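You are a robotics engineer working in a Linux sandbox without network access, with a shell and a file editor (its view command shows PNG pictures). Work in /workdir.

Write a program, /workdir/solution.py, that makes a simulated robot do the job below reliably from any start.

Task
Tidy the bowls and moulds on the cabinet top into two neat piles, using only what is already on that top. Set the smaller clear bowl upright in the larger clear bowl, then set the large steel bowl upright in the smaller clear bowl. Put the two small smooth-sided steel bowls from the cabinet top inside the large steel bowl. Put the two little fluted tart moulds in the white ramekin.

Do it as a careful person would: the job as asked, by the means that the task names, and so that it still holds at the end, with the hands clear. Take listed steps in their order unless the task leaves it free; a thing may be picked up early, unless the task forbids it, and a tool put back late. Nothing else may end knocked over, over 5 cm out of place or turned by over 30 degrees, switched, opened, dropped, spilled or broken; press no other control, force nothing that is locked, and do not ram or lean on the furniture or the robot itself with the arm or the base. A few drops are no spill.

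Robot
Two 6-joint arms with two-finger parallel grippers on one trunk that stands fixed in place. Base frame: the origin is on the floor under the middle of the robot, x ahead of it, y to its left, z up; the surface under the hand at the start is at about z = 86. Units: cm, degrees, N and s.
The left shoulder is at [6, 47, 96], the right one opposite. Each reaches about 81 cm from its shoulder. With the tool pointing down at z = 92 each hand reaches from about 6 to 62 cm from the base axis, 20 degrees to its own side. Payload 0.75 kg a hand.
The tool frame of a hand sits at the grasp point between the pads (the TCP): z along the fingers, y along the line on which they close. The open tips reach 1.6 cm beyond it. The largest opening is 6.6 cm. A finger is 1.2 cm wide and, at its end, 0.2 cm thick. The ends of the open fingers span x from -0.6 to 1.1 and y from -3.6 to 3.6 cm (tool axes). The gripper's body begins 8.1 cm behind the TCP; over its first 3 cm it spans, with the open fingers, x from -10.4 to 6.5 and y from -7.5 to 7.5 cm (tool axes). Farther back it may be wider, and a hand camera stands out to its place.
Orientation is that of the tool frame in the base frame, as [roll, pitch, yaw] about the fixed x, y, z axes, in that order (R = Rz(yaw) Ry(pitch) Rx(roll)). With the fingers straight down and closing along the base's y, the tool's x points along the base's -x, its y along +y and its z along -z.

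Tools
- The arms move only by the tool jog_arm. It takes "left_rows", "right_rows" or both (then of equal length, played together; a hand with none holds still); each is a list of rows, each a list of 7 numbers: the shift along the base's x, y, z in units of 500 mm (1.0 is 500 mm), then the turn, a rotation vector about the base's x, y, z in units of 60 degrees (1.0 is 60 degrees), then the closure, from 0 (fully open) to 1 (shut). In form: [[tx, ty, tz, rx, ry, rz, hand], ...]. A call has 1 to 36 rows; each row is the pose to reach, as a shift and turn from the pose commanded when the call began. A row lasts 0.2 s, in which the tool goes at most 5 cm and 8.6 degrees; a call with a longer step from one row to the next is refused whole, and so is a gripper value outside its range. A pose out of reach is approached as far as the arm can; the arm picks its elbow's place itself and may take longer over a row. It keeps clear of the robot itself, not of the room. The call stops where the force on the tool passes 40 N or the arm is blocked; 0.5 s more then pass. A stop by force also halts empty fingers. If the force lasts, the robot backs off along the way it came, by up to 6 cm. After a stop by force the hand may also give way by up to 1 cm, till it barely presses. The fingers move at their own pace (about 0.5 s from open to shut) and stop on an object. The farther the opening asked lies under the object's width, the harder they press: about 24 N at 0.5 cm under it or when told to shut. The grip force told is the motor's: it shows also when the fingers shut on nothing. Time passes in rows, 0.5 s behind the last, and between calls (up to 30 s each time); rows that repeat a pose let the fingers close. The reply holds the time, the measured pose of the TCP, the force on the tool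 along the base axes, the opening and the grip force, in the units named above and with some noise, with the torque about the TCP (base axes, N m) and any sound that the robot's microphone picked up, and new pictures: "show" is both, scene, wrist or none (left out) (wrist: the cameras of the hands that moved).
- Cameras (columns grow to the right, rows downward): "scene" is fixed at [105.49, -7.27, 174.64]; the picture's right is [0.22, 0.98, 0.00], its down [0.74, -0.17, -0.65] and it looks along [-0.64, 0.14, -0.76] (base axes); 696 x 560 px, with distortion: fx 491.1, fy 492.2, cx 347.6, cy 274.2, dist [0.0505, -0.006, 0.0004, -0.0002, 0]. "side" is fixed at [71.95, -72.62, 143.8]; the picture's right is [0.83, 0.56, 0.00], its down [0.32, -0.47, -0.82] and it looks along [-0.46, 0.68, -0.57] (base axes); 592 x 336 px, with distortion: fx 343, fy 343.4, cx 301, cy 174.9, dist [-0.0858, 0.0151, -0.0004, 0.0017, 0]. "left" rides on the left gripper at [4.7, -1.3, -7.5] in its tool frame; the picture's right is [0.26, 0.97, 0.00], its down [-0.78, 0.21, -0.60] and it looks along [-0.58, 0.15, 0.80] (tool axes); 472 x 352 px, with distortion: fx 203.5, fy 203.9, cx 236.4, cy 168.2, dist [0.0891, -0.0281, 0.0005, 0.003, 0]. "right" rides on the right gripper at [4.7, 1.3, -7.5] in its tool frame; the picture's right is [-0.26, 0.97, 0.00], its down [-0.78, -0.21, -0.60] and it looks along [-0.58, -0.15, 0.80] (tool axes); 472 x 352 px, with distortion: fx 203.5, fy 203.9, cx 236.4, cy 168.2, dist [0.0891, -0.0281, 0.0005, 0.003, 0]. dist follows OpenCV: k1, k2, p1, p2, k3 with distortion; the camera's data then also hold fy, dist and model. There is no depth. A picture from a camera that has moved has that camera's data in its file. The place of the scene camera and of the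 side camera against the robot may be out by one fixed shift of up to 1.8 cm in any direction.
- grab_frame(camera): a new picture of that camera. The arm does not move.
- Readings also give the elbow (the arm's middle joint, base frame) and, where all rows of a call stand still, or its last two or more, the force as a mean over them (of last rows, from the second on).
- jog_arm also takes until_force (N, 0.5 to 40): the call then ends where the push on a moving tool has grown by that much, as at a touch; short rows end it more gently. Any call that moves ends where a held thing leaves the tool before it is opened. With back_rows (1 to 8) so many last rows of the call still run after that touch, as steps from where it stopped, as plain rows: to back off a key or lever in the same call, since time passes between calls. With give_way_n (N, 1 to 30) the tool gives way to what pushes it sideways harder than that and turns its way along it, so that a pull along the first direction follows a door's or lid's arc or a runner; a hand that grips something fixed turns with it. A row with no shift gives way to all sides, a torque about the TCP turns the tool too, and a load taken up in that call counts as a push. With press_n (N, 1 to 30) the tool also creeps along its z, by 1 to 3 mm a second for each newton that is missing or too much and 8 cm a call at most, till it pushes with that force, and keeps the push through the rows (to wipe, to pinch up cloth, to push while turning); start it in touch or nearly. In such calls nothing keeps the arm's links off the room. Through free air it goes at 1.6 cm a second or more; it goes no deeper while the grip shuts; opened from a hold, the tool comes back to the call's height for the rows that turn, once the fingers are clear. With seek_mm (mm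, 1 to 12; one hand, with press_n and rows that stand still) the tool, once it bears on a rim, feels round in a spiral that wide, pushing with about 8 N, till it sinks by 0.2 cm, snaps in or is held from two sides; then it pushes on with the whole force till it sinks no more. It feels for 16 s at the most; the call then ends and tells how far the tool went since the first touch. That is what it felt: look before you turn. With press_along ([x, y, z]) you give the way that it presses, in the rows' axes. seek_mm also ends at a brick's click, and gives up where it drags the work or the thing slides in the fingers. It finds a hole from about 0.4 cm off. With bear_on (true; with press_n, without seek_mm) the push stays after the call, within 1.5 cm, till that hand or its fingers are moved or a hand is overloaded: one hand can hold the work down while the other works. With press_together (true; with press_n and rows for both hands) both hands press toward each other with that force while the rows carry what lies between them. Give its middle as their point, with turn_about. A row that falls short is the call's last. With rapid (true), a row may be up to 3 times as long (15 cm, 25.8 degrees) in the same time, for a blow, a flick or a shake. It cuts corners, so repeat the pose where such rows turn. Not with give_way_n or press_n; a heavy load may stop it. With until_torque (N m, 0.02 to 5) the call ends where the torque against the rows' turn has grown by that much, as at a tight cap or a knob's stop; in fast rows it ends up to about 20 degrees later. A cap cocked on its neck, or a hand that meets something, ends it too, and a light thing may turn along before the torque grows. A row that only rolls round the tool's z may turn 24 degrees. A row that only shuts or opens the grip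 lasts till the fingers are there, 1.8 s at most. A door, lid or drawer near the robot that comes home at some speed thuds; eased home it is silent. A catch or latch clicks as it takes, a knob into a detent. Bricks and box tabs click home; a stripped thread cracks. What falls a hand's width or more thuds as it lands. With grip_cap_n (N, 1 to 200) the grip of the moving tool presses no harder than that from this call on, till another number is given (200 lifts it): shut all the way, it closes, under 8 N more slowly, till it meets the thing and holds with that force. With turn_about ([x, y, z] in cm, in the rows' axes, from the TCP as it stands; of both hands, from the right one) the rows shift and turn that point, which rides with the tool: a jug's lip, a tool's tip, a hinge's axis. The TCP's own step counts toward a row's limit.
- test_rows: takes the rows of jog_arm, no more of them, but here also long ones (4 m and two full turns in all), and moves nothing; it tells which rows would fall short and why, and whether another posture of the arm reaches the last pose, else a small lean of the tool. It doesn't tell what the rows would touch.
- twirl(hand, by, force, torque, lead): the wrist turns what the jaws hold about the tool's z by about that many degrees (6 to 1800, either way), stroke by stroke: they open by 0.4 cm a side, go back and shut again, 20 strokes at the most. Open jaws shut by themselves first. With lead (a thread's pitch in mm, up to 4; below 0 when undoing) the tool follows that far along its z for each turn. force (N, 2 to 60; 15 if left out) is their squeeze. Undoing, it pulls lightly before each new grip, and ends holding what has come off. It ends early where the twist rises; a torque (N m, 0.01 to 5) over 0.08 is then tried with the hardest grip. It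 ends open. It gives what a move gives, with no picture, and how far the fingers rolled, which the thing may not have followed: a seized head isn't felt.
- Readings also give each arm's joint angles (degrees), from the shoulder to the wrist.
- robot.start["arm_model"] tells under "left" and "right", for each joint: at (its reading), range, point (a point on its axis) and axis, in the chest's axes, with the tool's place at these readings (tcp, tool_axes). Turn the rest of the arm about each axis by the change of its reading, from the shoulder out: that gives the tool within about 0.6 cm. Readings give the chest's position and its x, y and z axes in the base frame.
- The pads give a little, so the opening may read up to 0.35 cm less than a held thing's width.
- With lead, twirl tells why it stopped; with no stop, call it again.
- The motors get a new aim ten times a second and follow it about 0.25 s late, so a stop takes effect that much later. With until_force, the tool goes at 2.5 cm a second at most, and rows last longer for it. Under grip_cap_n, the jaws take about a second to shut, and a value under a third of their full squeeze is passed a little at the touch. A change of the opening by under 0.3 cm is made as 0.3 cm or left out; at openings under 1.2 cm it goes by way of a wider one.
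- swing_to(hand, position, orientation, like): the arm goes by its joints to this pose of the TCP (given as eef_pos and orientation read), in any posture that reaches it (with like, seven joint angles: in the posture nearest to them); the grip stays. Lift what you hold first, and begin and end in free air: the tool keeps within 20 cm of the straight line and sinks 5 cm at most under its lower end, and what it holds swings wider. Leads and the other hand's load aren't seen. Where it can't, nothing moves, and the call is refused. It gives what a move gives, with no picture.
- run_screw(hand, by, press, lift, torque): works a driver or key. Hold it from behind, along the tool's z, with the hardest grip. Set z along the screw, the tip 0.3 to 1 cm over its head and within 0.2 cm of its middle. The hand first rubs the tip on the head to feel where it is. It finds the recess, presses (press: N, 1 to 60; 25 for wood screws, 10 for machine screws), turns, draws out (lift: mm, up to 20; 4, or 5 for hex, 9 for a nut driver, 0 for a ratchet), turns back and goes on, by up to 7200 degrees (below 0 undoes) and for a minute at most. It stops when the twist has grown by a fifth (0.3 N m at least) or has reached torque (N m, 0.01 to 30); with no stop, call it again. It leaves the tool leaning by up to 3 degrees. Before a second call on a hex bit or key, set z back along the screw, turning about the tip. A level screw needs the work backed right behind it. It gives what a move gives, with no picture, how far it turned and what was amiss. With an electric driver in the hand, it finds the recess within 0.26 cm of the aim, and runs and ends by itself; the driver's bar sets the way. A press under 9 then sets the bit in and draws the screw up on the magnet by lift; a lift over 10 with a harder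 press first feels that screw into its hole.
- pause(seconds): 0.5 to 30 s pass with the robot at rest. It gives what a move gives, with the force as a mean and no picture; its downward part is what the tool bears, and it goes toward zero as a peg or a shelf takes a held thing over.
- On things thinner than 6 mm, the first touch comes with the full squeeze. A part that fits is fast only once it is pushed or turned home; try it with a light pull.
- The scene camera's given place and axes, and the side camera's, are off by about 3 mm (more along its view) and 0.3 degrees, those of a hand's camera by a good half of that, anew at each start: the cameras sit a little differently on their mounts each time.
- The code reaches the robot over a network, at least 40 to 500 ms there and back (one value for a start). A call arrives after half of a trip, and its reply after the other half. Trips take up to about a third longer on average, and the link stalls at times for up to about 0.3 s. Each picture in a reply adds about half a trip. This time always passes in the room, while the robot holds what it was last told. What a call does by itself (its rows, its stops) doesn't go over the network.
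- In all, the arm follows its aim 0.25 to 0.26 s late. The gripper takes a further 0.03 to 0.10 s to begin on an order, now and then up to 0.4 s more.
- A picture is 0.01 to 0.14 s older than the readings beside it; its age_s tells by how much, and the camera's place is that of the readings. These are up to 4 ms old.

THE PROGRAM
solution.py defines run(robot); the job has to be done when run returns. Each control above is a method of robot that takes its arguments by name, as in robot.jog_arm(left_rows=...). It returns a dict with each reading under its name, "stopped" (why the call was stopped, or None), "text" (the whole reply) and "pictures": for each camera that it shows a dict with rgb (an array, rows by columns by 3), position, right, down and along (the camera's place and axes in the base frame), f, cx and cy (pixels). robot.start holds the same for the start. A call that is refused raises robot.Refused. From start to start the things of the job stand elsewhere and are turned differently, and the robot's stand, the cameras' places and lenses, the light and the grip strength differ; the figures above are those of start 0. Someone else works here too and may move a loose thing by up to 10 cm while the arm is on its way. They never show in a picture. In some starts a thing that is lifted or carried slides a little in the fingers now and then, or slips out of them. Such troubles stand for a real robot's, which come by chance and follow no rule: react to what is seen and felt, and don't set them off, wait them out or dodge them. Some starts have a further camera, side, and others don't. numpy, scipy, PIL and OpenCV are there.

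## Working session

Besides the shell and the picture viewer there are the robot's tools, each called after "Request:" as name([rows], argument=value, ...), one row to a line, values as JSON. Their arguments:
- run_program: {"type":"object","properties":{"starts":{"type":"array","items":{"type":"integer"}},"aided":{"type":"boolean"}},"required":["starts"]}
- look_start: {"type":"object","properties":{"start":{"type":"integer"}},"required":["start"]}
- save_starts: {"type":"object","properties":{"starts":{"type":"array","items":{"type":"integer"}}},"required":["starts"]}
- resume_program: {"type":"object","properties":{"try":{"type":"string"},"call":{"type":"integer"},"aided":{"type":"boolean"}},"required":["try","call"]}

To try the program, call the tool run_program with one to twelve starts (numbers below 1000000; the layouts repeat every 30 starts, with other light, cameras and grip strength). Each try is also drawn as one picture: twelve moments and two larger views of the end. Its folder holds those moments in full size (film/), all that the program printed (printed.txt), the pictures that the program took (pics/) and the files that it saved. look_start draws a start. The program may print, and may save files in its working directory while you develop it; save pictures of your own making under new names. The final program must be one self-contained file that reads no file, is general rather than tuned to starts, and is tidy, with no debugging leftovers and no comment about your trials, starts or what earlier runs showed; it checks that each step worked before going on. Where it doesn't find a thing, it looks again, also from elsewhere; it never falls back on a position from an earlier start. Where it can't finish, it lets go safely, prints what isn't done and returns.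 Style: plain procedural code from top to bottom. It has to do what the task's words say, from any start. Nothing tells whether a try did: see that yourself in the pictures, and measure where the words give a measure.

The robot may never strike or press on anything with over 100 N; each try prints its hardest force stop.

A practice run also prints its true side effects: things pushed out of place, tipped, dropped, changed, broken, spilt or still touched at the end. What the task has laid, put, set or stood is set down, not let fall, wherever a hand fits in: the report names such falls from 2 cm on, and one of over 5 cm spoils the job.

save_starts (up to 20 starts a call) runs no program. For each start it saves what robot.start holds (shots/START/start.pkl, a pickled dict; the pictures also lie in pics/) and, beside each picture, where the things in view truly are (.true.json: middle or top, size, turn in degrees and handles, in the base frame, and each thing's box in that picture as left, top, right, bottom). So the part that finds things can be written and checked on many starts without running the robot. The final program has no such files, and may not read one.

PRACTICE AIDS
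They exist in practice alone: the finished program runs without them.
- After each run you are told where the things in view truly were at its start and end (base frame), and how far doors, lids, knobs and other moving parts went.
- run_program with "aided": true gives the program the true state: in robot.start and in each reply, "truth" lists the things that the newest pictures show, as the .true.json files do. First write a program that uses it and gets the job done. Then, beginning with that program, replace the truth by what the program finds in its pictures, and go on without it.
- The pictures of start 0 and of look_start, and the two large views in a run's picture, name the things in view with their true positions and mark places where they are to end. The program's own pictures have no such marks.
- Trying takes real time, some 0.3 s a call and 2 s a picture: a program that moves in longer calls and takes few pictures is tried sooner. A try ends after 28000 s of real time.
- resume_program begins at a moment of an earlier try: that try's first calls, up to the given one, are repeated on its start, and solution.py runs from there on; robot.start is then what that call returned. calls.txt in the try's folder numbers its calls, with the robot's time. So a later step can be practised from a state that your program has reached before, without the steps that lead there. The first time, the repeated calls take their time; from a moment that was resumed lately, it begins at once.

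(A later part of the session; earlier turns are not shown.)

```bash
cd /workdir; cat job.py
```

```text
from sight import *
# Levels of evidence for a thing, as log odds.
ABSENT, SEEN, SURE = -2.0, 2.0, 4.0

# How far a thing tends to slide (x, y, z) and to turn (about x, y, z) in the pinch.
SLIP = np.array([0.3, 0.1, 0.35, 2.5, 5.0, 8.0])

# Places from which a hand overlooks the top: x, y toward the arm's own side, and forward lean.
VANTAGES = [(40, 18, 0), (54, 30, 25), (52, 10, 35)]

# ---------------------------------------------------------------- finding

def face(stack):
    """The thing by which a stack is told best."""
    return next((thing for thing in stack if thing['kind'] not in GLASS), stack[0])


def plainest_first(job):
    return sorted(job['stacks'], key=lambda stack: (not stack[0]['found'], list(KINDS).index(face(stack)['kind'])))


def move_stack(stack, place):
    shift = (place - face(stack)['at']) * [1, 1, 0]
    for thing in stack:
        thing['at'] = thing['at'] + shift


def held_pose(arm):
    return hand_pose(arm) @ np.linalg.inv(arm['grip'])


def fixed_views(job):
    views = []
    for camera, shift in job['camera_shifts'].items():
        view = make_view(job['robot'].grab_frame(camera=camera)['pictures'][camera], camera)
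        view['pose'] = shifted(view['pose'], shift)
        for arm in job['arms'].values():
            hide_arm(view, hand_pose(arm), arm['elbow'], arm['shoulder'])
        views.append(view)
    return views


def hand_view(job, arm):
    view = make_view(job['robot'].grab_frame(camera=arm['side'])['pictures'][arm['side']], arm['side'])
    view['mount'] = np.linalg.inv(arm['reading']) @ view['pose']
    view['pose'] = hand_pose(arm) @ view['mount']
    hide_fingers(view, hand_pose(arm), arm['width'])
    return view


def uncluttered(job, view, kind, stack):
    """The view without the opaque things of other stacks and, where glass is sought, without glare."""
    view = dict(view, clear=view['clear'].copy())
    others = [(thing['kind'], make_pose(thing['at'])) for thing in standing(job, stack)]
    others += [(arm['held'][0]['kind'], held_pose(arm)) for arm in job['arms'].values()
               if arm['held'] and arm['held'] is not stack]
    for other, pose in others:
        if other not in GLASS:
            hide(view, apply(pose, shell_points(other)), 2)
    if kind in GLASS:
        view['clear'] *= blur(view['picture']['rgb'].max(2), 2) < 240
    return view


def best_near(views, kind, place):
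    level = np.eye(2, 3)
    score, shift = climb(lambda shifts: evidence(views, kind, make_pose(place + shifts @ level)), 0.4 * np.eye(2))
    return score, place + shift @ level


def locate(job, views, stack):
    """Evidence for the stack and its place: near the last one, else anywhere on the top where there is room."""
    thing, kind = face(stack), face(stack)['kind']
    views = [uncluttered(job, view, kind, stack) for view in views]
    score, place = best_near(views, kind, thing['at']) if thing['found'] else (-np.inf, thing['at'])
    if score < SURE:
        places = grid(np.arange(24, 86, 0.6), np.arange(-56, 56, 0.6), [thing['at'][2]])
        places = places[room(places, stack[0]['kind'], standing(job, stack)) > -3]
        best = best_near(views, kind, places[evidence(views, kind, make_pose(places)).argmax()])
        if best[0] > max(score + SURE, SEEN):
            score, place = best
    return score, place


def survey(job, views):
    """Find all stacks anew. Those that are found first are left out when the others are sought."""
    for stack in plainest_first(job):
        score, place = locate(job, views, stack)
        move_stack(stack, place)
        for thing in stack:
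            thing['found'] = score > ABSENT


def track(job, views, stack):
    """With an arm in the way: follow the stack if it shows elsewhere. Gives the evidence for its place."""
    score, place = locate(job, views, stack)
    if score > SEEN and length(place - face(stack)['at']) > 1.0:
        move_stack(stack, place)
    return score


def align_side_camera(job):
    """Add the side camera to the fixed ones, shifted so that it agrees with the scene camera."""
    job['camera_shifts']['side'] = np.zeros(3)
    view = fixed_views(job)[-1]
    marks = [(uncluttered(job, view, stack[0]['kind'], stack), stack[0])
             for stack in job['stacks'] if stack[0]['found']]
    score, shift = climb(lambda shifts: sum((evidence([seen], thing['kind'], make_pose(thing['at'] + shifts))
                                             for seen, thing in marks), 0.0), np.diag([1.0, 1.0, 0.4]))
    job['camera_shifts']['side'] = -shift
    if score < 3 * SURE:
        del job['camera_shifts']['side']


def sight(job, arm, view, stack):
    """Where the hand's camera shows the stack, or None. Unless the stack has moved, this corrects the arm's model."""
    thing = face(stack)
    kind, middle = thing['kind'], 0.8 * rim(thing['kind'])[1] * UP
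    to_hand = np.linalg.inv(hand_pose(arm))
    known = thing['at'] + middle
    slope = (apply(hand_pose(arm, 0.01 * np.eye(9)), apply(to_hand, known[None]))[:, 0] - known).T / 0.01
    doubt = slope @ arm['doubt'] @ slope.T
    views = [uncluttered(job, view, kind, stack)]
    if cues(views[0], kind, make_pose([thing['at']]))[0, 0] < 0.3:
        return None
    score, shift = climb(lambda shifts: evidence(views, kind, make_pose(thing['at'] + shifts)), doubt + 0.3 * np.eye(3))
    if score < 0:
        return None
    ray = (known - view['pose'][:3, 3]) / length(known - view['pose'][:3, 3])
    weight = np.linalg.inv(doubt + 0.3 ** 2 * np.eye(3) + 0.8 ** 2 * np.outer(ray, ray))
    if shift @ weight @ shift < 3.3 ** 2:
        gain = arm['doubt'] @ slope.T @ weight
        arm['error'], arm['doubt'] = arm['error'] - gain @ shift, arm['doubt'] - gain @ slope @ arm['doubt']
        view['pose'] = hand_pose(arm) @ view['mount']
    seen = apply(hand_pose(arm) @ to_hand, (known + shift)[None])[0]
    return seen + ray * (known[2] - seen[2]) / ray[2] - middle


def calibrate(job, arm, view, *but):
    """Correct the arm's model by the things that its camera shows."""
    arm['doubt'] = arm['doubt'] + np.diag((0.08 * ARM_DOUBT) ** 2)
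    for stack in plainest_first(job):
        if stack[0]['found'] and not any(stack is other for other in but):
            sight(job, arm, view, stack)


def refine(job, arm, view, stack):
    """Take the stack's place from the hand's camera. False if that doesn't show it."""
    calibrate(job, arm, view, stack)
    place = sight(job, arm, view, stack)
    if place is not None:
        move_stack(stack, place)
    return place is not None


def still_there(job, arm, view, stack, least):
    """Whether the stack is about where it stood. One that was missed here before and then
    turned up here once the arm was out of the way is only hard to see."""
    if refine(job, arm, view, stack):
        return True
    thing, stood = face(stack), face(stack)['at']
    seen = track(job, fixed_views(job), stack) > least or length(thing['missed_at'] - stood) < 1.0
    if not seen:
        thing['missed_at'] = stood
    return seen and length(thing['at'] - stood) < 1.0


def held_views(job, arm, view, fixed):
    """The near and the far views of the held thing. Glass is too faint in the hand's own view."""
    kind = arm['held'][0]['kind']
    return [] if kind in GLASS else [view], [uncluttered(job, each, kind, arm['held']) for each in fixed]


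def measure_grip(arm, near, far, spread):
    """Evidence that the thing is in the hand, the grip after it has slid and turned about the pinch,
    and how far the hand itself is from its reckoned place in the far views."""
    kind, hand, grip = arm['held'][0]['kind'], hand_pose(arm), arm['grip']
    pinch = pinch_frame(kind, -np.sign(grip[1, 3]), KINDS[kind]['bite'] / 2)

    def slipped(changes):
        slip = make_pose(changes[..., :3], Rotation.from_rotvec(changes[..., 3:6], degrees=True).as_matrix())
        return np.linalg.inv(grip) @ pinch @ slip @ np.linalg.inv(pinch)

    def rate(changes):
        poses = hand @ slipped(changes)
        return evidence(near, kind, poses) + evidence(far, kind, shifted(poses, changes[:, 6:]))

    score, change = climb(rate, np.diag(np.r_[spread, 0.4, 0.4, 0.4] ** 2))
    change = change * (score > SEEN)
    return score, np.linalg.inv(slipped(change)), change[6:]


def overlook(job, arm, vantage):
    """The view from high above the top, on this arm's side."""
    x, y, lean = vantage
    arm['opening'] = MAX_OPENING
    fly(job, arm, make_pose([x, y * np.sign(arm['shoulder'][1]), TOP + 25], euler('Y', -lean) @ DOWN))
    view = hand_view(job, arm)
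    calibrate(job, arm, view)
    return view


def look_again(job, wanted):
    """Look from more and more places till one of the wanted stacks is found."""
    views = []
    for vantage in VANTAGES:
        if not any(stack[0]['found'] for stack in wanted):
            for arm in job['arms'].values():
                views.append(overlook(job, arm, vantage))
                park(job, arm)
            survey(job, views + fixed_views(job))
    return [stack for stack in wanted if stack[0]['found']]


# ---------------------------------------------------------------- handling

def holding(arm):
    return 0.07 < arm['width'] < 1.5


def along_wall(kind, pose, grip):
    """The way up the wall that the hand at this pose pinches."""
    return pose[:3, :3] @ grip[:3, :3].T @ euler('X', -np.sign(grip[1, 3]) * KINDS[kind]['lean'])[:, 2]


def inspect(job, arm, kind, place, turn, farther=0):
    """The view of a thing from the hand, turned as given and drawn back till the fingers don't hide it."""
    radius, height = rim(kind)
    backs = 2.2 * radius + 1.5 + farther + np.arange(12.0)
    poses = within_reach(arm, make_pose(place + height * UP - 0.6 * turn[:, 0] - np.outer(backs, turn[:, 2]), turn))
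    rise = np.maximum(sunk(relief(standing(job), 2.5, False), poses, hand_points(arm['opening'])) + 2, 0)
    fly(job, arm, shifted(poses[rise.argmin()], rise.min() * UP))
    return hand_view(job, arm)


def pick_poses(thing, plan):
    """The hand's poses with the fingertips just above the rim, and down at the wall."""
    pick = make_pose(thing['at'], plan['pick'][:3, :3] @ plan['grip'][:3, :3].T) @ plan['grip']
    entry = shifted(pick, (KINDS[thing['kind']]['bite'] + 1.2) * along_wall(thing['kind'], pick, plan['grip']))
    return within_reach(plan['arm'], entry, pick), pick


def pick_up(job, stack, plan):
    """Pinch the thing's wall and lift it. False, with the hand empty and off the thing, if that didn't work."""
    arm, thing = plan['arm'], stack[0]
    arm['opening'] = gape = KINDS[thing['kind']]['gape']
    view = inspect(job, arm, thing['kind'], thing['at'], plan['pick'][:3, :3])
    if not still_there(job, arm, view, stack, SEEN) or not follow(job, arm, pick_poses(thing, plan)[:1], 1.2):
        return False
    if not still_there(job, arm, hand_view(job, arm), stack, SEEN):
        return False
    entry, pick = pick_poses(thing, plan)
    settle(job, arm, entry, 3)
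    if follow(job, arm, [pick], 0.8) and 0.3 < hand_pose(arm)[2, 3] - pick[2, 3] < 1.6:
        settle(job, arm, pick, 1)
    short = hand_pose(arm)[2, 3] - pick[2, 3]
    astride = short < 0.5 * KINDS[thing['kind']]['bite']
    if astride:
        set_fingers(job, arm, 0)
    if not astride or not holding(arm):
        set_fingers(job, arm, gape)
        follow(job, arm, [entry], 1.0)
        return False
    thing['found'], arm['held'], arm['grip'] = False, stack, shifted(plan['grip'], short * UP)
    follow(job, arm, [within_reach(arm, shifted(hand_pose(arm), 3 * UP), pick)], 1.0)
    return True


def carry(job, arm, put):
    """Bring the held thing over its place, keeping it low but clear of everything."""
    points = np.vstack([hand_points(0), apply(np.linalg.inv(arm['grip']), shell_points(arm['held'][0]['kind']))])
    heights, above = relief(standing(job), 2.0, False), put
    for _ in range(3):
        above = within_reach(arm, shifted(above, max(sunk(heights, above, points) + 2, 0) * UP), put)
    return travel(job, arm, above, points, heights, 2.0) and holding(arm)


def lower(job, arm, put):
    """Straight down to put. False if the thing caught on something on the way."""
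    high, low = (within_reach(arm, shifted(put, rise * UP), put)
                 for rise in (hand_pose(arm)[2, 3] - put[2, 3], min(hand_pose(arm)[2, 3] - put[2, 3], 3.5)))
    if not follow(job, arm, [high, low], 0.8) or hand_pose(arm)[2, 3] > low[2, 3] + 1.2:
        return False
    settle(job, arm, low, 3)
    return follow(job, arm, [put], 0.7) and hand_pose(arm)[2, 3] < put[2, 3] + 1.2


def let_go(job, arm, seat):
    """Open the fingers as far as there is room and draw them up off the wall. A finger can wedge between
    two rims; if the thing comes up with it, it is set back and the finger is eased toward its middle."""
    thing, place = arm['held'][0], held_pose(arm)[:3, 3]
    thing['at'] = np.array([place[0], place[1], TOP])
    out = 1.7 * (along_wall(thing['kind'], hand_pose(arm), arm['grip']) + UP)
    heights = relief(standing(job), 0.2)
    roomy = [gap for gap in RELEASE + np.arange(0, 1.3, 0.3) if sunk(heights, hand_pose(arm), hand_points(gap)) < 0]
    set_fingers(job, arm, max(roomy, default=RELEASE))
    hand = hand_pose(arm)
    inward = (place - hand[:3, 3]) * [1, 1, 0] / length((place - hand[:3, 3])[:2])
    follow(job, arm, [within_reach(arm, shifted(hand, out), hand)], 0.8)
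    for ease in (0.8, 1.4):
        near, far = held_views(job, arm, hand_view(job, arm), fixed_views(job))
        if measure_grip(arm, near, far, SLIP)[0] < max(best_near(near + far, thing['kind'], seat)[0], 0) + SEEN:
            break
        eased = shifted(hand, np.array([np.zeros(3), ease * inward, ease * inward + 3.4 * UP]))
        follow(job, arm, within_reach(arm, eased, hand), 0.6)
    arm['held'], hand = None, hand_pose(arm)
    follow(job, arm, [within_reach(arm, shifted(hand, max(TOP + rim('big')[1] + 3 - hand[2, 3], 1) * UP), hand)], 1.5)


def put_down(job, arm, pile, spot):
    """Set the held thing into the pile, or with an empty pile onto the top at spot. False if it wasn't set down."""
    thing, kind = arm['held'][0], arm['held'][0]['kind']
    for attempt in range(4):
        free = pile or room(spot[None], kind, standing(job))[0] > -1.5
        cost, put, yaw = plan_put(arm, arm['grip'], target(job, kind, pile, spot))
        if not free or cost > FEASIBLE or not holding(arm):
            break
        if not carry(job, arm, put):
            continue
        view = hand_view(job, arm)
        if pile and not still_there(job, arm, view, pile, ABSENT):
            break
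        _, arm['grip'], shift = measure_grip(arm, *held_views(job, arm, view, fixed_views(job)), 0.6 * SLIP)
        arm['error'] = arm['error'] + np.r_[np.zeros(6), shift]
        goal = target(job, kind, pile, spot)
        _, put, _ = plan_put(arm, arm['grip'], goal, yaw)
        seated = lower(job, arm, put)
        if holding(arm) and (seated or (attempt > 1 and hand_pose(arm)[2, 3] < put[2, 3] + 3)):
            let_go(job, arm, goal['seat'])
            thing['found'] = not pile
            return True
    return False


def give_up_hold(job, arm):
    """Let go of what may still be held, once it is down on whatever lies under it."""
    if holding(arm):
        drop = sunk(relief(standing(job), 0), held_pose(arm), shell_points(arm['held'][0]['kind']))
        follow(job, arm, [shifted(hand_pose(arm), min(drop, 0) * UP)], 0.8)
    let_go(job, arm, held_pose(arm)[:3, 3])


def look_into(job, arm, pile, kind, turn):
    """Evidence for one more thing in an opaque pile, and its place. The hand draws back while it can't tell."""
    findings = []
    for farther in (1, 5, 9):
        view = inspect(job, arm, kind, seat_in(pile), turn, farther)
        refine(job, arm, view, pile)
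        view = dict(uncluttered(job, view, kind, pile), weights=WEIGHTS['nested'])
        findings.append(best_near([view], kind, seat_in(pile)))
        if findings[-1][0] > SEEN:
            break
    return max(findings, key=lambda finding: finding[0])


def join_pile(job, stack, plan, set_down):
    """See where the thing that has left the hand is now, and count it to the pile if it lies there."""
    arm, pile, thing, kind = plan['arm'], plan['pile'], stack[0], stack[0]['kind']
    turn, clear = plan['put'][:3, :3], face(pile)['kind'] in GLASS
    if clear:
        refine(job, arm, inspect(job, arm, kind, seat_in(pile), turn), pile)
    else:
        inside, place = look_into(job, arm, pile, kind, turn)
    park(job, arm)
    views = fixed_views(job)
    if clear:
        inside, place = best_near([uncluttered(job, view, kind, pile) for view in views], kind, seat_in(pile))
    astray, _ = locate(job, views, stack)
    if astray < max(inside, SEEN) and (set_down or inside > SURE):
        thing.update(found=True, at=place if inside > SEEN else seat_in(pile), confirmed=inside > ABSENT)
        job['stacks'] = [other for other in job['stacks'] if other is not stack]
        pile.append(thing)
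    return views


def transfer(job, stack, plan):
    """Carry out the plan as far as it goes; it ends with the hand empty and parked, and all places up to date."""
    arm, views = plan['arm'], None
    if pick_up(job, stack, plan):
        if holding(arm):
            view, fixed = hand_view(job, arm), fixed_views(job)
            arm['grip'] = measure_grip(arm, *held_views(job, arm, view, fixed), SLIP)[1]
            for other in plainest_first(job):
                if other[0]['found']:
                    track(job, fixed, other)
        set_down = put_down(job, arm, plan['pile'], plan['spot'])
        if not set_down and not put_down(job, arm, [], stack[0]['at']):
            give_up_hold(job, arm)
        if plan['pile'] and not stack[0]['found']:
            views = join_pile(job, stack, plan, set_down)
    park(job, arm)
    survey(job, views or fixed_views(job))


def add_to_pile(job, pile, kind):
    """Bring one more thing of this kind into the pile."""
    count = len(pile)
    for _ in range(6):
        loose = look_again(job, [stack for stack in job['stacks'] if stack[0]['kind'] == kind])
        if not loose or not look_again(job, [pile]):
            break
        loose.sort(key=lambda stack: (stack[0]['tries'] // 3, length(stack[0]['at'] - pile[0]['at'])))
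        for stack in loose:
            plan = plan_step(job, stack, pile)
            if plan:
                stack[0]['tries'] += 1
                transfer(job, stack, plan)
                break
        if not plan or len(pile) > count:
            break
    return len(pile) > count


def take_stock(job):
    """Find the things, and tie the side camera and both arms to the scene camera."""
    for arm in job['arms'].values():
        park(job, arm)
    survey(job, fixed_views(job))
    if 'side' in job['robot'].start['pictures']:
        align_side_camera(job)
        survey(job, fixed_views(job))
    for arm in job['arms'].values():
        overlook(job, arm, VANTAGES[0])
        park(job, arm)
    rims = [thing['at'] + ring(rim(thing['kind'])[0], 0, 16) for thing in standing(job)]
    job['known_top'] = cv2.convexHull(np.vstack(rims + [[[50, 0, TOP]]])[:, :2].astype(np.float32))


def run(robot):
    kinds = [kind for base, contents in PILES.items() for kind in [base] + contents]
    job = dict(robot=robot, arms={side: new_arm(side) for side in SHOULDER}, camera_shifts={'scene': np.zeros(3)},
               stacks=[[dict(kind=kind, at=TOP * UP, found=False, missed_at=np.inf, tries=0)] for kind in kinds])
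    take_readings(job, robot.start)
    take_stock(job)
    for base, contents in PILES.items():
        pile = next(stack for stack in job['stacks'] if stack[0]['kind'] == base)
        for kind in contents:
            if not add_to_pile(job, pile, kind):
                break
        for thing in pile[1:]:
            if not thing['confirmed']:
                print(f"A {KINDS[thing['kind']]['name']} was set into its pile, but could not be made out there.")
        for kind in contents[len(pile) - 1:]:
            print(f"Not done: a {KINDS[kind]['name']} is not in the pile on the {KINDS[base]['name']}.")
```

```bash
cd /workdir; cat sight.py
```

```text
from motion import *
from weights import WEIGHTS
# Close-up pictures are shrunk to about this scale before they are read.
PIXELS_PER_CM = 8.0

# ---------------------------------------------------------------- pictures

def blur(image, sigma):
    return cv2.GaussianBlur(image, (0, 0), sigma)


def make_view(picture, camera):
    """clear is 1 where the picture counts; layers caches what is worked out from it."""
    axes = np.column_stack([picture['right'], picture['down'], picture['along']])
    return dict(picture=picture, weights=WEIGHTS['hand' if camera in SHOULDER else 'fixed'], layers={},
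                pose=make_pose(picture['position'], axes), clear=np.ones(picture['rgb'].shape[:2], np.float32))


def pixels(view, x, y):
    """From a camera's normalised coordinates to its picture."""
    fx, fy, cx, cy = (float(view['picture'][key]) for key in ('f', 'fy', 'cx', 'cy'))
    k1, k2, p1, p2, k3 = map(float, view['picture']['dist'])
    square = np.minimum(x * x + y * y, 2.2)
    swell = 1 + square * (k1 + square * (k2 + square * k3))
    return (fx * (x * swell + 2 * p1 * x * y + p2 * (square + 2 * x * x)) + cx,
            fy * (y * swell + 2 * p2 * x * y + p1 * (square + 2 * y * y)) + cy)


def hide(view, points, margin):
    """Leave the part of the picture that these points span out of account."""
    x, y, z = apply(np.linalg.inv(view['pose']), points).T
    if z.max() > 1:
        corners = np.column_stack(pixels(view, x / np.maximum(z, 0.3), y / np.maximum(z, 0.3)))
        hull = cv2.convexHull(np.clip(corners, -5000, 5000).round().astype(np.int32))
        cv2.fillConvexPoly(view['clear'], hull, 0)
        cv2.polylines(view['clear'], [hull], True, 0, 2 * margin + 1)


def hide_fingers(view, hand, width):
    tip, root = grid([-0.4, 0.9], [-0.1, 0.3], [1.8]), grid([-2, 2.3], [0.4, 2.9], [-4.3])
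    knuckle = np.vstack([grid([-2.4, 2.9], [0.5, 2.9], [-5.4]), grid([-2.4, 2], [0.6, 2.9], [-7.3])])
    for side in (-1, 1):
        for part in (tip, knuckle):
            hide(view, apply(hand, (np.vstack([part, root]) + [0, width / 2, 0]) * [1, side, 1]), 4)


def hide_arm(view, hand, elbow, shoulder):
    hide_fingers(view, hand, 1.5)
    for part in (grid([-3, 3], [-7.7, 7.7], [-7, -13]), grid([-10.5, 8], [-3.5, 3.5], [-7, -13]),
                 grid([-4, 4], [-4, 4], [-11, -23])):
        hide(view, apply(hand, part), 2)
    cube = grid([-3, 3], [-3, 3], [-3, 3])
    for end in (hand[:3, 3] - HAND * hand[:3, 2], shoulder):
        hide(view, np.vstack([end + cube, elbow + cube]), 2)


def layers(view, shrink):
    """Edge direction (two layers), texture and light, and again texture and light with the tint, shrunk so much."""
    if shrink not in view['layers']:
        rgb = cv2.resize(view['picture']['rgb'].astype(np.float32), None, fx=1 / shrink, fy=1 / shrink,
                         interpolation=cv2.INTER_AREA)
        red, green, blue = cv2.split(np.log((rgb + 20) / 120))
        light = blur(red + green + blue, 0.7) / 3
        gy, gx = (slope - blur(slope, 3) for slope in np.gradient(light))
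        energy = blur(gx * gx + gy * gy, 0.8)
        scale = energy + 4 * float(np.percentile(energy, 25)) + 4e-6
        texture = np.log(1 + energy / 2e-4) / 3
        view['layers'][shrink] = (
            cv2.merge([blur(gx * gx - gy * gy, 0.8) / scale, blur(2 * gx * gy, 0.8) / scale, texture, light]),
            cv2.merge([texture, light, blur(green + blue - 2 * red, 1.2)]))
    return view['layers'][shrink]


def sample(image, u, v):
    values = cv2.remap(image, u.reshape(len(u), -1), v.reshape(len(v), -1), cv2.INTER_LINEAR)
    return np.moveaxis(values.reshape(u.shape + (-1,)), -1, 0)


def curves(kind, eye, spokes):
    """Radius, height and visibility, along each spoke, of the outline, near rim, inner wall and inner floor."""
    shape = KINDS[kind]
    radii, heights = np.transpose(shape['wall'])
    toward = eye[:, :2] @ spokes[:, :2].T
    outermost = np.arctan2(radii - toward[..., None], eye[:, 2, None, None] - heights).argmax(-1)
    r, z = np.empty((2, len(eye), 4, len(spokes)), np.float32)
    waist = 0.53 * heights[-1]
    r[:, 0], z[:, 0] = radii[outermost], heights[outermost]
    r[:, 1], z[:, 1] = rim(kind)
    r[:, 2], z[:, 2] = np.interp(waist, heights, radii) - shape['thick'], waist
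    r[:, 3], z[:, 3] = shape['floor'], 0.4
    part = (float(heights[-1]) - z) / np.maximum(eye[:, 2, None, None] - z, 0.1)
    at_rim = (r * (1 - part)) ** 2 + 2 * r * (1 - part) * part * toward[:, None]
    seen = at_rim + (part * length(eye[:, :2])[:, None, None]) ** 2 < (radii[-1] - 0.3) ** 2
    seen[:, 0], seen[:, 1] = True, outermost < len(radii) - 1
    return r, z, seen


def cues(view, kind, poses):
    """For each pose, what the picture shows along the curves of such a thing; hidden parts add nothing."""
    spokes, tangents = (points.astype(np.float32) for points in (ring(1, 0, 36), np.cross(UP, ring(1, 0, 36))))
    to_camera = (np.linalg.inv(view['pose']) @ poses).astype(np.float32)
    turn, place = to_camera[:, :3, :3], to_camera[:, :3, 3]
    eye = -np.einsum('kij,ki->kj', turn, place)
    r, z, seen = curves(kind, eye, spokes)
    spoke, tangent = (turn @ spokes.T)[:, None], (turn @ tangents.T)[:, None]
    x, y, depth = (r * spoke[:, :, i] + z * turn[:, i, 2, None, None] + place[:, i, None, None] for i in range(3))
    depth = np.maximum(depth, 0.5)
    x, y = x / depth, y / depth
    nx, ny = y * tangent[:, :, 2] - tangent[:, :, 1], tangent[:, :, 0] - x * tangent[:, :, 2]
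    norm = np.hypot(nx, ny) + 1e-6
    nx, ny = nx / norm, ny / norm
    u, v = pixels(view, x, y)
    steep = np.clip((eye[:, 2] / length(eye) - 0.3) / 0.15, 0, 1)
    seen = seen * sample(view['clear'], u, v)[0] * steep[:, None, None]

    detail = view['picture']['f'] / np.median(depth[:, 0, ::6]) / PIXELS_PER_CM
    shrink = max(2 ** (round(2 * np.log2(detail)) / 2), 1)
    on_curve, beside_curve = layers(view, shrink)
    u, v = (u + 0.5) / shrink - 0.5, (v + 0.5) / shrink - 0.5
    cos, sin, texture, light = sample(on_curve, u, v)
    edge = cos * (nx * nx - ny * ny) + 2 * sin * nx * ny
    inside, outside = (sample(beside_curve, u[:, 0] + out * nx[:, 0], v[:, 0] + out * ny[:, 0]) for out in (-2.5, 3))
    step, tint = np.tanh((inside[1] - outside[1]) / 0.3), np.tanh((inside[2] - outside[2]) / 0.05)
    along = np.stack([(cue * seen).mean(2) for cue in (1, edge, texture, light)], -1).reshape(len(poses), -1)
    across = np.stack([(cue * seen[:, 0]).mean(1) for cue in (tint, step, abs(step), outside[0])], -1)
    return np.hstack([along, across])


def evidence(views, kind, poses):
    """Log odds that such a thing stands at each pose. No one view can rule it out, as something may hide it."""
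    odds = np.zeros(len(poses))
    for view in views:
        for i in range(0, len(poses), 1500):
            odds[i:i + 1500] += np.logaddexp(cues(view, kind, poses[i:i + 1500]) @ view['weights'][kind], -5)
    return odds


def climb(rate, spread):
    """The best rating among changes drawn with this covariance, which also weighs them, and its change."""
    rng, root = np.random.default_rng(0), np.linalg.cholesky(spread)
    best, cloud = np.zeros(len(spread)), 1.5 * np.eye(len(spread))
    for count in [250 * len(spread)] + [50 * len(spread)] * (2 * len(spread)):
        tries = np.vstack([best, rng.multivariate_normal(best, cloud, count)])
        ratings = rate(tries @ root.T) - 0.5 * length(tries) ** 2
        elite = tries[np.argsort(-ratings)[:20]]
        best, cloud = elite[0], 0.15 * cloud + 0.85 * np.cov(elite.T)
    return ratings.max(), root @ best
```

```bash
cd /workdir; cat motion.py
```

```text
"""Piles the bowls and the tart moulds on the cabinet top.

The things are found by laying models of their outlines over the pictures. The fixed cameras
give the layout; the hand cameras correct each arm's model and show how a thing sits in the
fingers. Each thing is pinched by its wall and lowered into its pile.

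Lengths are in cm, angles in degrees. A pose is a 4x4 matrix in the base frame, and a thing's
frame sits at the middle of its foot. A stack is a list of nested things, the lowest first.
"""
import cv2
import numpy as np
from scipy.spatial.transform import Rotation

PILES = {'big': ['mid', 'steel', 'cup', 'cup'], 'ramekin': ['mould', 'mould']}
GLASS = ('big', 'mid')

# wall: outer (radius, height) from foot to rim; floor: radius of the inner floor; seat: height at
# which the next thing rests in it; lean: slope of the wall at the rim; bite: how far the fingers
# reach below the rim; gape: their opening before the grasp; leeway: their distance from the pile.
KINDS = {
    'ramekin': dict(name='white ramekin', wall=[(3.5, 0), (4.05, 5.0)], thick=0.35, floor=3.1, seat=0.4),
    'steel': dict(name='large steel bowl', wall=[(3.2, 0), (4.6, 1.7), (5.8, 3.6), (6.5, 6.1)],
                  thick=0.2, floor=3.15, seat=0.4, lean=8, bite=2.0, gape=3.6, leeway=1.0),
    'cup': dict(name='small steel bowl', wall=[(3.15, 0), (3.85, 3.4)],
                thick=0.15, floor=2.9, seat=3.1, lean=7, bite=1.5, gape=3.0, leeway=0.7),
    'mould': dict(name='tart mould', wall=[(1.85, 0), (3.1, 2.7)],
                  thick=0.15, floor=1.7, seat=1.5, lean=20, bite=1.25, gape=2.6, leeway=0.25),
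    'big': dict(name='larger clear bowl', wall=[(4.6, 0), (7.1, 1.9), (8.8, 4.4), (9.6, 6.6), (9.9, 8.1)],
                thick=0.3, floor=4.8, seat=0.4),
    'mid': dict(name='smaller clear bowl', wall=[(3.9, 0), (6.0, 1.6), (7.45, 3.75), (8.15, 5.6), (8.4, 6.9)],
                thick=0.3, floor=4.1, seat=0.4, lean=12, bite=2.3, gape=4.4, leeway=1.0),
}

TOP = 86.0
UP = np.array([0.0, 0.0, 1.0])
DOWN = np.diag([-1.0, 1.0, -1.0])

# The grid of the height maps.
CELL, MAP_ORIGIN, MAP_SHAPE = 0.1, np.array([10.0, -70.0]), (900, 1400)

# The arms. Reach is from shoulder to wrist; a joint trails its command by its play;
# ARM_DOUBT is how far each part of an arm's error (see new_arm) may be from zero.
SHOULDER = {'left': np.array([6.0, 47.0, 96.0]), 'right': np.array([6.0, -47.0, 96.0])}
UPPER_ARM, FOREARM, HAND = 30.58, 30.0, 20.0
EASY_REACH, FULL_REACH = 58.0, 60.2
JOINT_PLAY = np.array([0.13, 1.2, 0.35, 0.1, 0.17, 0.1])
ARM_DOUBT = np.array([0.7, 0.7, 0.7, 1.8, 1.5, 3.0, 0.8, 0.8, 0.3])
MAX_OPENING, RELEASE = 6.6, 1.2

# Costs of a plan: one under EASY is taken at once, one over FEASIBLE is not tried.
EASY, FEASIBLE = 4.0, 16.0


# ---------------------------------------------------------------- geometry

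def make_pose(place, turn=np.eye(3)):
    place, turn = np.asarray(place, float), np.asarray(turn)
    pose = np.zeros(np.broadcast_shapes(place.shape[:-1], turn.shape[:-2]) + (4, 4))
    pose[..., :3, :3], pose[..., :3, 3], pose[..., 3, 3] = turn, place, 1
    return pose


def euler(axes, *angles):
    angles = np.stack(np.broadcast_arrays(*angles), -1)
    turns = Rotation.from_euler(axes, angles.reshape(-1, len(axes)), degrees=True).as_matrix()
    return turns.reshape(angles.shape[:-1] + (3, 3))


def apply(pose, points):
    return points @ np.swapaxes(pose[..., :3, :3], -1, -2) + pose[..., None, :3, 3]


def shifted(pose, by):
    return make_pose(pose[..., :3, 3] + by, pose[..., :3, :3])


def length(vectors):
    return np.linalg.norm(vectors, axis=-1)


def grid(*values):
    """All combinations of the values, one to a row."""
    return np.column_stack([v.ravel() for v in np.meshgrid(*values, indexing='ij')])


def ring(radius, height, count):
    angle = np.linspace(0, 2 * np.pi, count, endpoint=False)
    return np.column_stack([radius * np.cos(angle), radius * np.sin(angle), np.full(count, height)])


def rim(kind):
    """Radius and height of the rim."""
    return KINDS[kind]['wall'][-1]


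def shell_points(kind):
    radii, heights = np.transpose(KINDS[kind]['wall'])
    return np.vstack([ring(np.interp(z, heights, radii), z, 20) for z in np.linspace(0, heights[-1], 6)])


def standing(job, *but):
    """The things whose places are known, but for those of the given stacks."""
    return [thing for stack in job['stacks'] if stack[0]['found'] and not any(stack is other for other in but)
            for thing in stack]


def room(places, kind, things):
    """The gap between a rim of this kind at each place and the nearest other rim."""
    gaps = [length(places[:, :2] - thing['at'][:2]) - rim(thing['kind'])[0] - rim(kind)[0] for thing in things]
    return np.min(gaps + [np.full(len(places), np.inf)], axis=0)


# ---------------------------------------------------------------- the arms' model

def new_arm(side):
    """error: what the six joints' readings are off by, and a shift against the scene camera; doubt: its covariance;
    lead: how far each joint's command is ahead of the joint."""
    return dict(side=side, shoulder=SHOULDER[side], error=np.zeros(9), doubt=np.diag(ARM_DOUBT ** 2),
                lead=np.zeros(6), opening=MAX_OPENING, held=None)


def wrist(arm, poses):
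    """From the shoulder to the wrist."""
    return poses[..., :3, 3] - HAND * poses[..., :3, 2] - arm['shoulder'] - arm['error'][6:]


def joints(arm, poses):
    """Heading, upper arm's rise, elbow's bend, and the wrist's roll, pitch and roll."""
    w = wrist(arm, poses)
    span = np.minimum(length(w), UPPER_ARM + FOREARM - 0.01)
    heading = np.degrees(np.arctan2(w[:, 1], w[:, 0]))
    rise = np.degrees(np.arctan2(w[:, 2], length(w[:, :2])))
    upper = np.degrees(np.arccos((UPPER_ARM ** 2 + span ** 2 - FOREARM ** 2) / (2 * UPPER_ARM * span)))
    fore = np.degrees(np.arccos((FOREARM ** 2 + span ** 2 - UPPER_ARM ** 2) / (2 * FOREARM * span)))
    forearm = euler('ZY', heading, 90 - rise + fore)
    hand = Rotation.from_matrix(np.swapaxes(forearm, 1, 2) @ poses[:, :3, :3])
    return np.column_stack([heading, rise + upper, upper + fore, hand.as_euler('ZYZ', degrees=True)])


def pose_at(arm, q):
    """The hand's pose at these joint angles."""
    upper = euler('ZY', q[..., 0], 90 - q[..., 1])
    forearm = euler('ZY', q[..., 0], 90 - q[..., 1] + q[..., 2])
    hand = forearm @ euler('ZYZ', q[..., 3], q[..., 4], q[..., 5])
    place = arm['shoulder'] + UPPER_ARM * upper[..., 2] + FOREARM * forearm[..., 2] + HAND * hand[..., 2]
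    return make_pose(place, hand)


def hand_pose(arm, change=0):
    """Where the hand truly is, or would be with this change to the arm's error."""
    error = arm['error'] + change
    return shifted(pose_at(arm, arm['joints'] + error[..., :6]), error[..., 6:])


def strain(arm, poses):
    """A cost that is 0 where the arm takes these poses with ease."""
    q, span = joints(arm, poses), length(wrist(arm, poses))
    beyond = [20 * (span - FULL_REACH + 0.6), 2 * (span - EASY_REACH), 0.4 * (span - EASY_REACH + 1.5),
              q[:, 2] - 150, abs(q[:, 3]) - 100, 20 - q[:, 4], q[:, 4] - 118, abs(q[:, 5]) - 160,
              0.002 * abs(abs(q[:, 5]) - 80)]
    return np.maximum(beyond, 0).sum(0)


def within_reach(arm, poses, *like):
    """The poses, drawn level toward the shoulder till they lie within easy reach, or as far out as those in like."""
    reach = min(max([EASY_REACH] + [length(wrist(arm, pose)) for pose in like]), FULL_REACH)
    w = wrist(arm, poses)
    out = length(w[..., :2])
    excess = np.maximum(out - np.sqrt(reach ** 2 - w[..., 2] ** 2), 0)
    return shifted(poses, -w * [1, 1, 0] * (excess / out)[..., None])


def to_coordinates(arm, poses, axes):
    """Place and Euler angles; the turn about z is counted so that the wrist never rolls through its stop."""
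    angles = Rotation.from_matrix(poses[:, :3, :3] @ DOWN).as_euler(axes, degrees=True)
    heading, z = joints(arm, poses)[:, 0], axes.index('Z')
    angles[:, z] = heading + (angles[:, z] - heading + 180) % 360 - 180
    return np.column_stack([poses[:, :3, 3], angles])


def from_coordinates(values, axes):
    return make_pose(values[:, :3], euler(axes, *values[:, 3:].T) @ DOWN)


# ---------------------------------------------------------------- clearance

def hand_points(opening):
    """Points on the fingers and on the underside of the gripper's body, in the tool frame."""
    along, across, outer, side = grid(np.linspace(0, 1, 11), [0, 0.5, 1], [0, 1], [-1, 1]).T
    fingers = np.column_stack([-0.35 - 1.65 * along + across * (1.2 + 3 * along),
                               side * (opening / 2 + outer * (0.2 + 2.7 * along)), 1.6 - 5.9 * along])
    return np.vstack([fingers, grid([-2.5, 0, 2.9], [-opening / 2 - 2.9, opening / 2 + 2.9], [-5.2, -6.2, -7.2]),
                      grid([-3, 0, 3], np.linspace(-7.5, 7.5, 13), [-8.1]), grid([-3, 3], [-7.5, 7.5], [-11]),
                      grid(np.linspace(-10.4, 6.5, 15), [-3.5, 0, 3.5], [-8.1]),
                      grid([-10.4, 6.5], [-3.5, 3.5], [-11]), grid([3.5, 6.5], [-3, 0, 3], [-7.3])])


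def relief(things, margin, hollow=True):
    """Height map of the top with the things on it, grown sideways by margin."""
    heights = np.full(MAP_SHAPE, TOP, np.float32)
    for thing in things:
        kind = KINDS[thing['kind']]
        radii, levels = np.transpose(kind['wall'])
        middle = (thing['at'][:2] - MAP_ORIGIN) / CELL
        size = (radii[-1] + margin) / CELL + 1
        low, high = np.maximum(middle - size, 0).astype(int), np.minimum(middle + size, MAP_SHAPE).astype(int)
        i, j = np.ogrid[low[0]:high[0], low[1]:high[1]]
        r = np.hypot(i - middle[0], j - middle[1]) * CELL
        floor = kind['seat'] if hollow else levels[-1]
        inside = np.maximum(np.interp(r + margin + kind['thick'], radii, levels), floor)
        heights[i, j] = np.maximum(heights[i, j], np.where(r <= radii[-1] + margin, thing['at'][2] + inside, 0))
    return heights


def sunk(heights, poses, points):
    """How far each pose must rise for all its points to clear the height map."""
    world = apply(poses, points)
    cell = np.clip((world[..., :2] - MAP_ORIGIN) / CELL + 0.5, 0, np.array(MAP_SHAPE) - 1).astype(int)
    return (heights[cell[..., 0], cell[..., 1]] - world[..., 2]).max(-1)


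# ---------------------------------------------------------------- planning

def pinch_frame(kind, inward, depth):
    """A frame in the wall, so deep below the rim, with z up the wall. inward: the side in y of the thing's middle."""
    shape, (radius, height) = KINDS[kind], rim(kind)
    wall = euler('X', inward * shape['lean'])
    return make_pose(np.array([0, -inward * (radius - shape['thick'] / 2), height]) - depth * wall[:, 2], wall)


def rim_grip(kind, inward, twist):
    """The hand's pose in a thing's frame when it pinches the wall, turned by twist about the line of closing."""
    pinch = pinch_frame(kind, inward, KINDS[kind]['bite'] - 1.6 * np.cos(np.radians(twist)))
    return pinch @ make_pose(np.zeros(3), euler('Y', twist) @ DOWN) @ make_pose([-0.25, 0, 0])


def seat_in(pile):
    return pile[-1]['at'] + KINDS[pile[-1]['kind']]['seat'] * UP


def target(job, kind, pile, spot, *but):
    """What plan_put needs to know of a pile, or with an empty pile of a spot on the top.
    level: the thing goes onto its twin, where it has to come down centred and clear of the fingers."""
    others = standing(job, pile, *but)
    return dict(kind=kind, seat=seat_in(pile) if pile else spot, level=bool(pile) and pile[-1]['kind'] == kind,
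                snug=relief(pile, 0), others=relief(others, 1.5),
                roomy=np.maximum(relief(pile, KINDS[kind]['leeway']), relief(others, 0.2)))


def rate_put(arm, grip, goal, ways):
    """Cost and hand pose for each way (yaw, shift, tilt, roll) to hold a thing as low over its seat as it goes."""
    yaw, shift, tilt, roll = (ways * [1, not goal['level'], 1, 1]).T
    inward, middle, turn = -np.sign(grip[1, 3]), rim(goal['kind'])[1] / 2 * UP, euler('Z', yaw)
    thing = make_pose(goal['seat'] + middle + turn[:, :, 1] * (inward * shift)[:, None],
                      turn @ euler('XY', inward * tilt, roll)) @ make_pose(-middle)
    fingers = hand_points(RELEASE + 0.8 * goal['level'])
    fall = np.maximum(sunk(goal['snug'], thing, shell_points(goal['kind'])), sunk(goal['roomy'], thing @ grip, fingers))
    poses = shifted(thing @ grip, fall[:, None] * UP)
    askew = 0.3 * shift ** 2 + (tilt / np.where(tilt < 0, 26, 20)) ** 2 + (roll / 16) ** 2
    cost = fall + 2 * np.maximum(fall - 1.3, 0) + askew * (4 if goal['level'] else 1) + strain(arm, poses)
    return cost + np.clip(sunk(goal['others'], poses, fingers) + 0.5, 0, 2), poses


def plan_put(arm, grip, goal, yaw=None):
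    """Cost, hand pose and the thing's yaw for the best way to leave it at its seat with room to open the fingers."""
    yaws = np.arange(0, 360, 10.0) if yaw is None else np.array([yaw])
    yaws = yaws[np.argsort(strain(arm, make_pose(goal['seat'], euler('Z', yaws)) @ grip))[:4]]
    ways = grid(yaws, [0, 0.4, 0.8], [-24, -16, -8, 0, 8], [-8, 0, 8])
    steps = np.random.default_rng(0).normal(size=(100, 4)) * [10 if yaw is None else 2, 0.3, 5, 5]
    for scale in (1, 0.6, 0.3, 0):
        cost, poses = rate_put(arm, grip, goal, ways)
        best = cost.argmin()
        ways = ways[best] + np.vstack([np.zeros(4), scale * steps])
    return cost[best], poses[best], ways[0, 0]


def carry_strain(arm, picks, put):
    """The worst strain on the way from each pick to put."""
    start, end = to_coordinates(arm, picks, 'ZXY'), to_coordinates(arm, put[None], 'ZXY')
    worst = 0.001 * abs(end - start)[:, 3]
    for part in (0.15, 0.3, 0.5, 0.7, 0.85):
        poses = shifted(from_coordinates(start + part * (end - start), 'ZXY'), 7 * UP)
        drawn = within_reach(arm, poses)
        worst = np.maximum(worst, strain(arm, drawn) - 0.7 + 0.15 * length((poses - drawn)[:, :3, 3]))
    return worst


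def plan_move(job, arm, stack, start, pile, spot=None):
    """The grip and the hand poses with which this arm best takes a thing from start to a pile or a spot."""
    kind, others = stack[0]['kind'], standing(job, stack)
    goal = target(job, kind, pile, spot, stack)
    crowding = [(weight, relief(others, margin)) for weight, margin in ((5, 0.3), (0.7, 1.0), (0.2, 2.0))]
    fingers = hand_points(KINDS[kind]['gape'])
    best = dict(cost=np.inf)
    for twist, inward in grid([0, -15, 15, -28, 28, -40, 40, -52, 52], [-1, 1]):
        grip = rim_grip(kind, inward, twist)
        picks = make_pose(start, euler('Z', np.arange(0, 360, 7.5))) @ grip
        cost = (twist / 35) ** 2 + max(abs(twist) - 40, 0) / 2 + 0.5 * (inward * arm['shoulder'][1] < 0)
        cost += strain(arm, picks)
        cost += sum(weight * np.clip(sunk(heights, picks, fingers) + 0.5, 0, 2) for weight, heights in crowding)
        if cost.min() < min(best['cost'], FEASIBLE):
            put_cost, put, _ = plan_put(arm, grip, goal)
            cost += put_cost + carry_strain(arm, picks, put)
            if cost.min() < best['cost']:
                best = dict(cost=cost.min(), grip=grip, pick=picks[cost.argmin()], put=put)
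    return dict(best, arm=arm, pile=pile, spot=spot)


def free_spots(job, stack):
    """Places on the top, among the things, where both arms could handle this one; the best first."""
    radius = rim(stack[0]['kind'])[0]
    spots = grid(np.arange(25.0, 80), np.arange(-30.0, 31), [TOP])
    inland = np.array([cv2.pointPolygonTest(job['known_top'], (x, y), True) for x, y, _ in spots])
    gap = room(spots, stack[0]['kind'], standing(job, stack))
    far = np.max([length((spots - shoulder)[:, :2]) for shoulder in SHOULDER.values()], axis=0)
    cost = np.maximum(far - 60, 0) / 3 + np.maximum(4 - gap, 0) + np.maximum(radius + 2 - inland, 0) / 2
    chosen = []
    for i in np.argsort(cost):
        if gap[i] > 1.0 and inland[i] > 0.8 * radius and all(length(spots[i] - s) > 2.5 for s in chosen):
            chosen.append(spots[i])
    return chosen[:5]


def plan_step(job, stack, pile):
    """Straight to the pile where one arm reaches both, else to a free spot for the other arm to go on from."""
    arms, start = list(job['arms'].values()), stack[0]['at']
    best = min((plan_move(job, arm, stack, start, pile) for arm in arms), key=lambda plan: plan['cost'])
    if best['cost'] > EASY:
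        giver, taker = sorted(arms, key=lambda arm: -length(seat_in(pile) - arm['shoulder']))
        for spot in free_spots(job, stack):
            first = plan_move(job, giver, stack, start, [], spot)
            first['cost'] = max(first['cost'], plan_move(job, taker, stack, spot, pile)['cost']) + 1.0
            best = min(best, first, key=lambda plan: plan['cost'])
            if best['cost'] < EASY:
                break
    return best if best['cost'] < FEASIBLE else None


# ---------------------------------------------------------------- moving

def take_readings(job, reply):
    for side, arm in job['arms'].items():
        arm['reading'] = make_pose(reply[side + '_eef_pos'], euler('xyz', *reply[side + '_orientation']))
        arm['joints'] = joints(new_arm(side), arm['reading'][None])[0]
        arm['elbow'], arm['width'] = np.array(reply[side + '_elbow']), reply[side + '_opening']


def blend(arm, poses, pace, eased):
    """Poses along the given ones, about pace apart. A held thing stays level on the way."""
    axes = 'ZXY' if arm['held'] else 'XYZ'
    knots = to_coordinates(arm, np.array(poses), axes)
    change = np.diff(knots, axis=0)
    way = np.r_[0, np.cumsum(np.maximum(length(change[:, :3]), length(change[:, 3:]) / 2.2) + 1e-6)]
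    count = int(np.ceil(way[-1] / pace)) + 2
    speed = np.minimum(np.minimum(np.arange(count), np.arange(count)[::-1]) + 1, 3 if eased else 1)
    at = np.r_[0, np.cumsum(speed)] / speed.sum() * way[-1]
    path = from_coordinates(np.column_stack([np.interp(at, way, column) for column in knots.T]), axes)
    return within_reach(arm, path, poses[0], poses[-1])


def jog_rows(commands, closure):
    """Rows from the first command through the others, split into calls."""
    steps = [commands[0]]
    for command in commands[1:]:
        last = steps[-1]
        shift = command[:3, 3] - last[:3, 3]
        turn = Rotation.from_matrix(command[:3, :3] @ last[:3, :3].T).as_rotvec()
        count = int(max(length(shift) / 4.5, np.degrees(length(turn)) / 8)) + 1
        steps += [make_pose(last[:3, 3] + shift * k / count,
                            Rotation.from_rotvec(turn * k / count).as_matrix() @ last[:3, :3])
                  for k in range(1, count + 1)]
    calls = []
    for first in range(0, len(steps) - 1, 36):
        part = np.array(steps[first:first + 37])
        turns = Rotation.from_matrix(part[1:, :3, :3] @ part[0, :3, :3].T).as_rotvec(degrees=True)
        shifts = part[1:, :3, 3] - part[0, :3, 3]
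        calls.append(np.column_stack([shifts / 50, turns / 60, np.full(len(turns), closure)]).tolist())
    return calls


def play(job, arm, path, gain):
    """Run along the path, leading each joint by its play. Tells why the arm stopped short, or None."""
    q = joints(arm, path) - arm['error'][:6]
    q[0] = arm['joints']
    leads = [arm['lead']]
    for change in np.diff(q, axis=0):
        leads.append(np.clip(leads[-1] + gain * change, -JOINT_PLAY, JOINT_PLAY))
    for change in np.diff(q + leads, axis=0):
        arm['lead'] = np.clip(arm['lead'] + change, -JOINT_PLAY, JOINT_PLAY)
    for rows in jog_rows(pose_at(arm, q + leads), 1 - arm['opening'] / MAX_OPENING):
        try:
            reply = job['robot'].jog_arm(**{arm['side'] + '_rows': rows})
        except job['robot'].Refused:
            return 'refused'
        take_readings(job, reply)
        if reply['stopped']:
            arm['lead'] = np.zeros(6)
            return reply['stopped']
        if length(path[:, :3, 3] - hand_pose(arm)[:3, 3]).min() > 4:
            return 'off the path'
    return None


def follow(job, arm, waypoints, pace, gain=6):
    """Move through the waypoints. A stretched arm reads its own friction as force, so it goes on after such a stop."""
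    for _ in range(3):
        path = blend(arm, [hand_pose(arm), *waypoints], pace, True)
        stop = play(job, arm, path, gain)
        if not stop or 'force' not in stop or length(wrist(arm, hand_pose(arm))) < EASY_REACH - 1.5:
            break
        waypoints = path[length(path[:-1, :3, 3] - hand_pose(arm)[:3, 3]).argmin() + 1:]
    return not stop


def settle(job, arm, goal, nudges):
    """Work off what the joints' friction has left of the way to a goal."""
    for _ in range(nudges):
        miss = length(hand_pose(arm)[:3, 3] - goal[:3, 3])
        if miss > 0.25:
            follow(job, arm, [goal], 1.0, 0.7 if miss < 0.6 else 6)


def set_fingers(job, arm, opening):
    arm['opening'] = opening
    rows = [[0.0] * 6 + [1 - opening / MAX_OPENING]] * 2
    take_readings(job, job['robot'].jog_arm(**{arm['side'] + '_rows': rows}))


def travel(job, arm, goal, points, heights, pace):
    """Move to goal on a way that keeps the points 2 cm above the height map."""
    start = hand_pose(arm)
    path = blend(arm, [start, goal], 1.5, False)
    apart = abs(np.subtract.outer(np.arange(len(path)), np.arange(len(path))))
    for _ in range(2):
        level = path[:, 2, 3] + np.maximum(sunk(heights, path, points) + 2, 0)
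        level = (level - 0.9 * np.maximum(apart - 1, 0)).max(1)
        path = within_reach(arm, shifted(path, (level - path[:, 2, 3])[:, None] * UP), start, goal)
    return follow(job, arm, [*path, goal], pace)


def fly(job, arm, goal):
    """Take the empty hand to goal, over the top of everything."""
    heights = np.maximum(relief(standing(job), 2.5, False), TOP + rim('big')[1])
    return travel(job, arm, within_reach(arm, goal), hand_points(arm['opening']), heights, 3.0)


def park(job, arm):
    """Draw the hand back over the robot's stand, out of the cameras' way."""
    place = arm['shoulder'] + [19, 0, 14]
    for _ in range(2):
        if length(hand_pose(arm)[:3, 3] - place) > 3:
            fly(job, arm, make_pose(place, euler('Z', -45 * np.sign(place[1])) @ DOWN))
```

View /workdir/runs/014_start136/pics/005_scene.png

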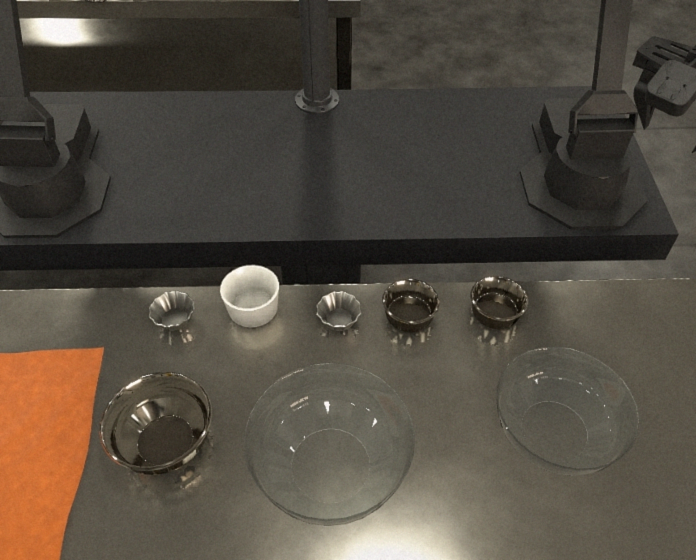

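Request:
save_starts(starts=[136])

```text
shots/136: start.pkl, pics/000_scene.true.json, pics/000_right.true.json, pics/000_left.true.json, pics/000_side.true.json
```

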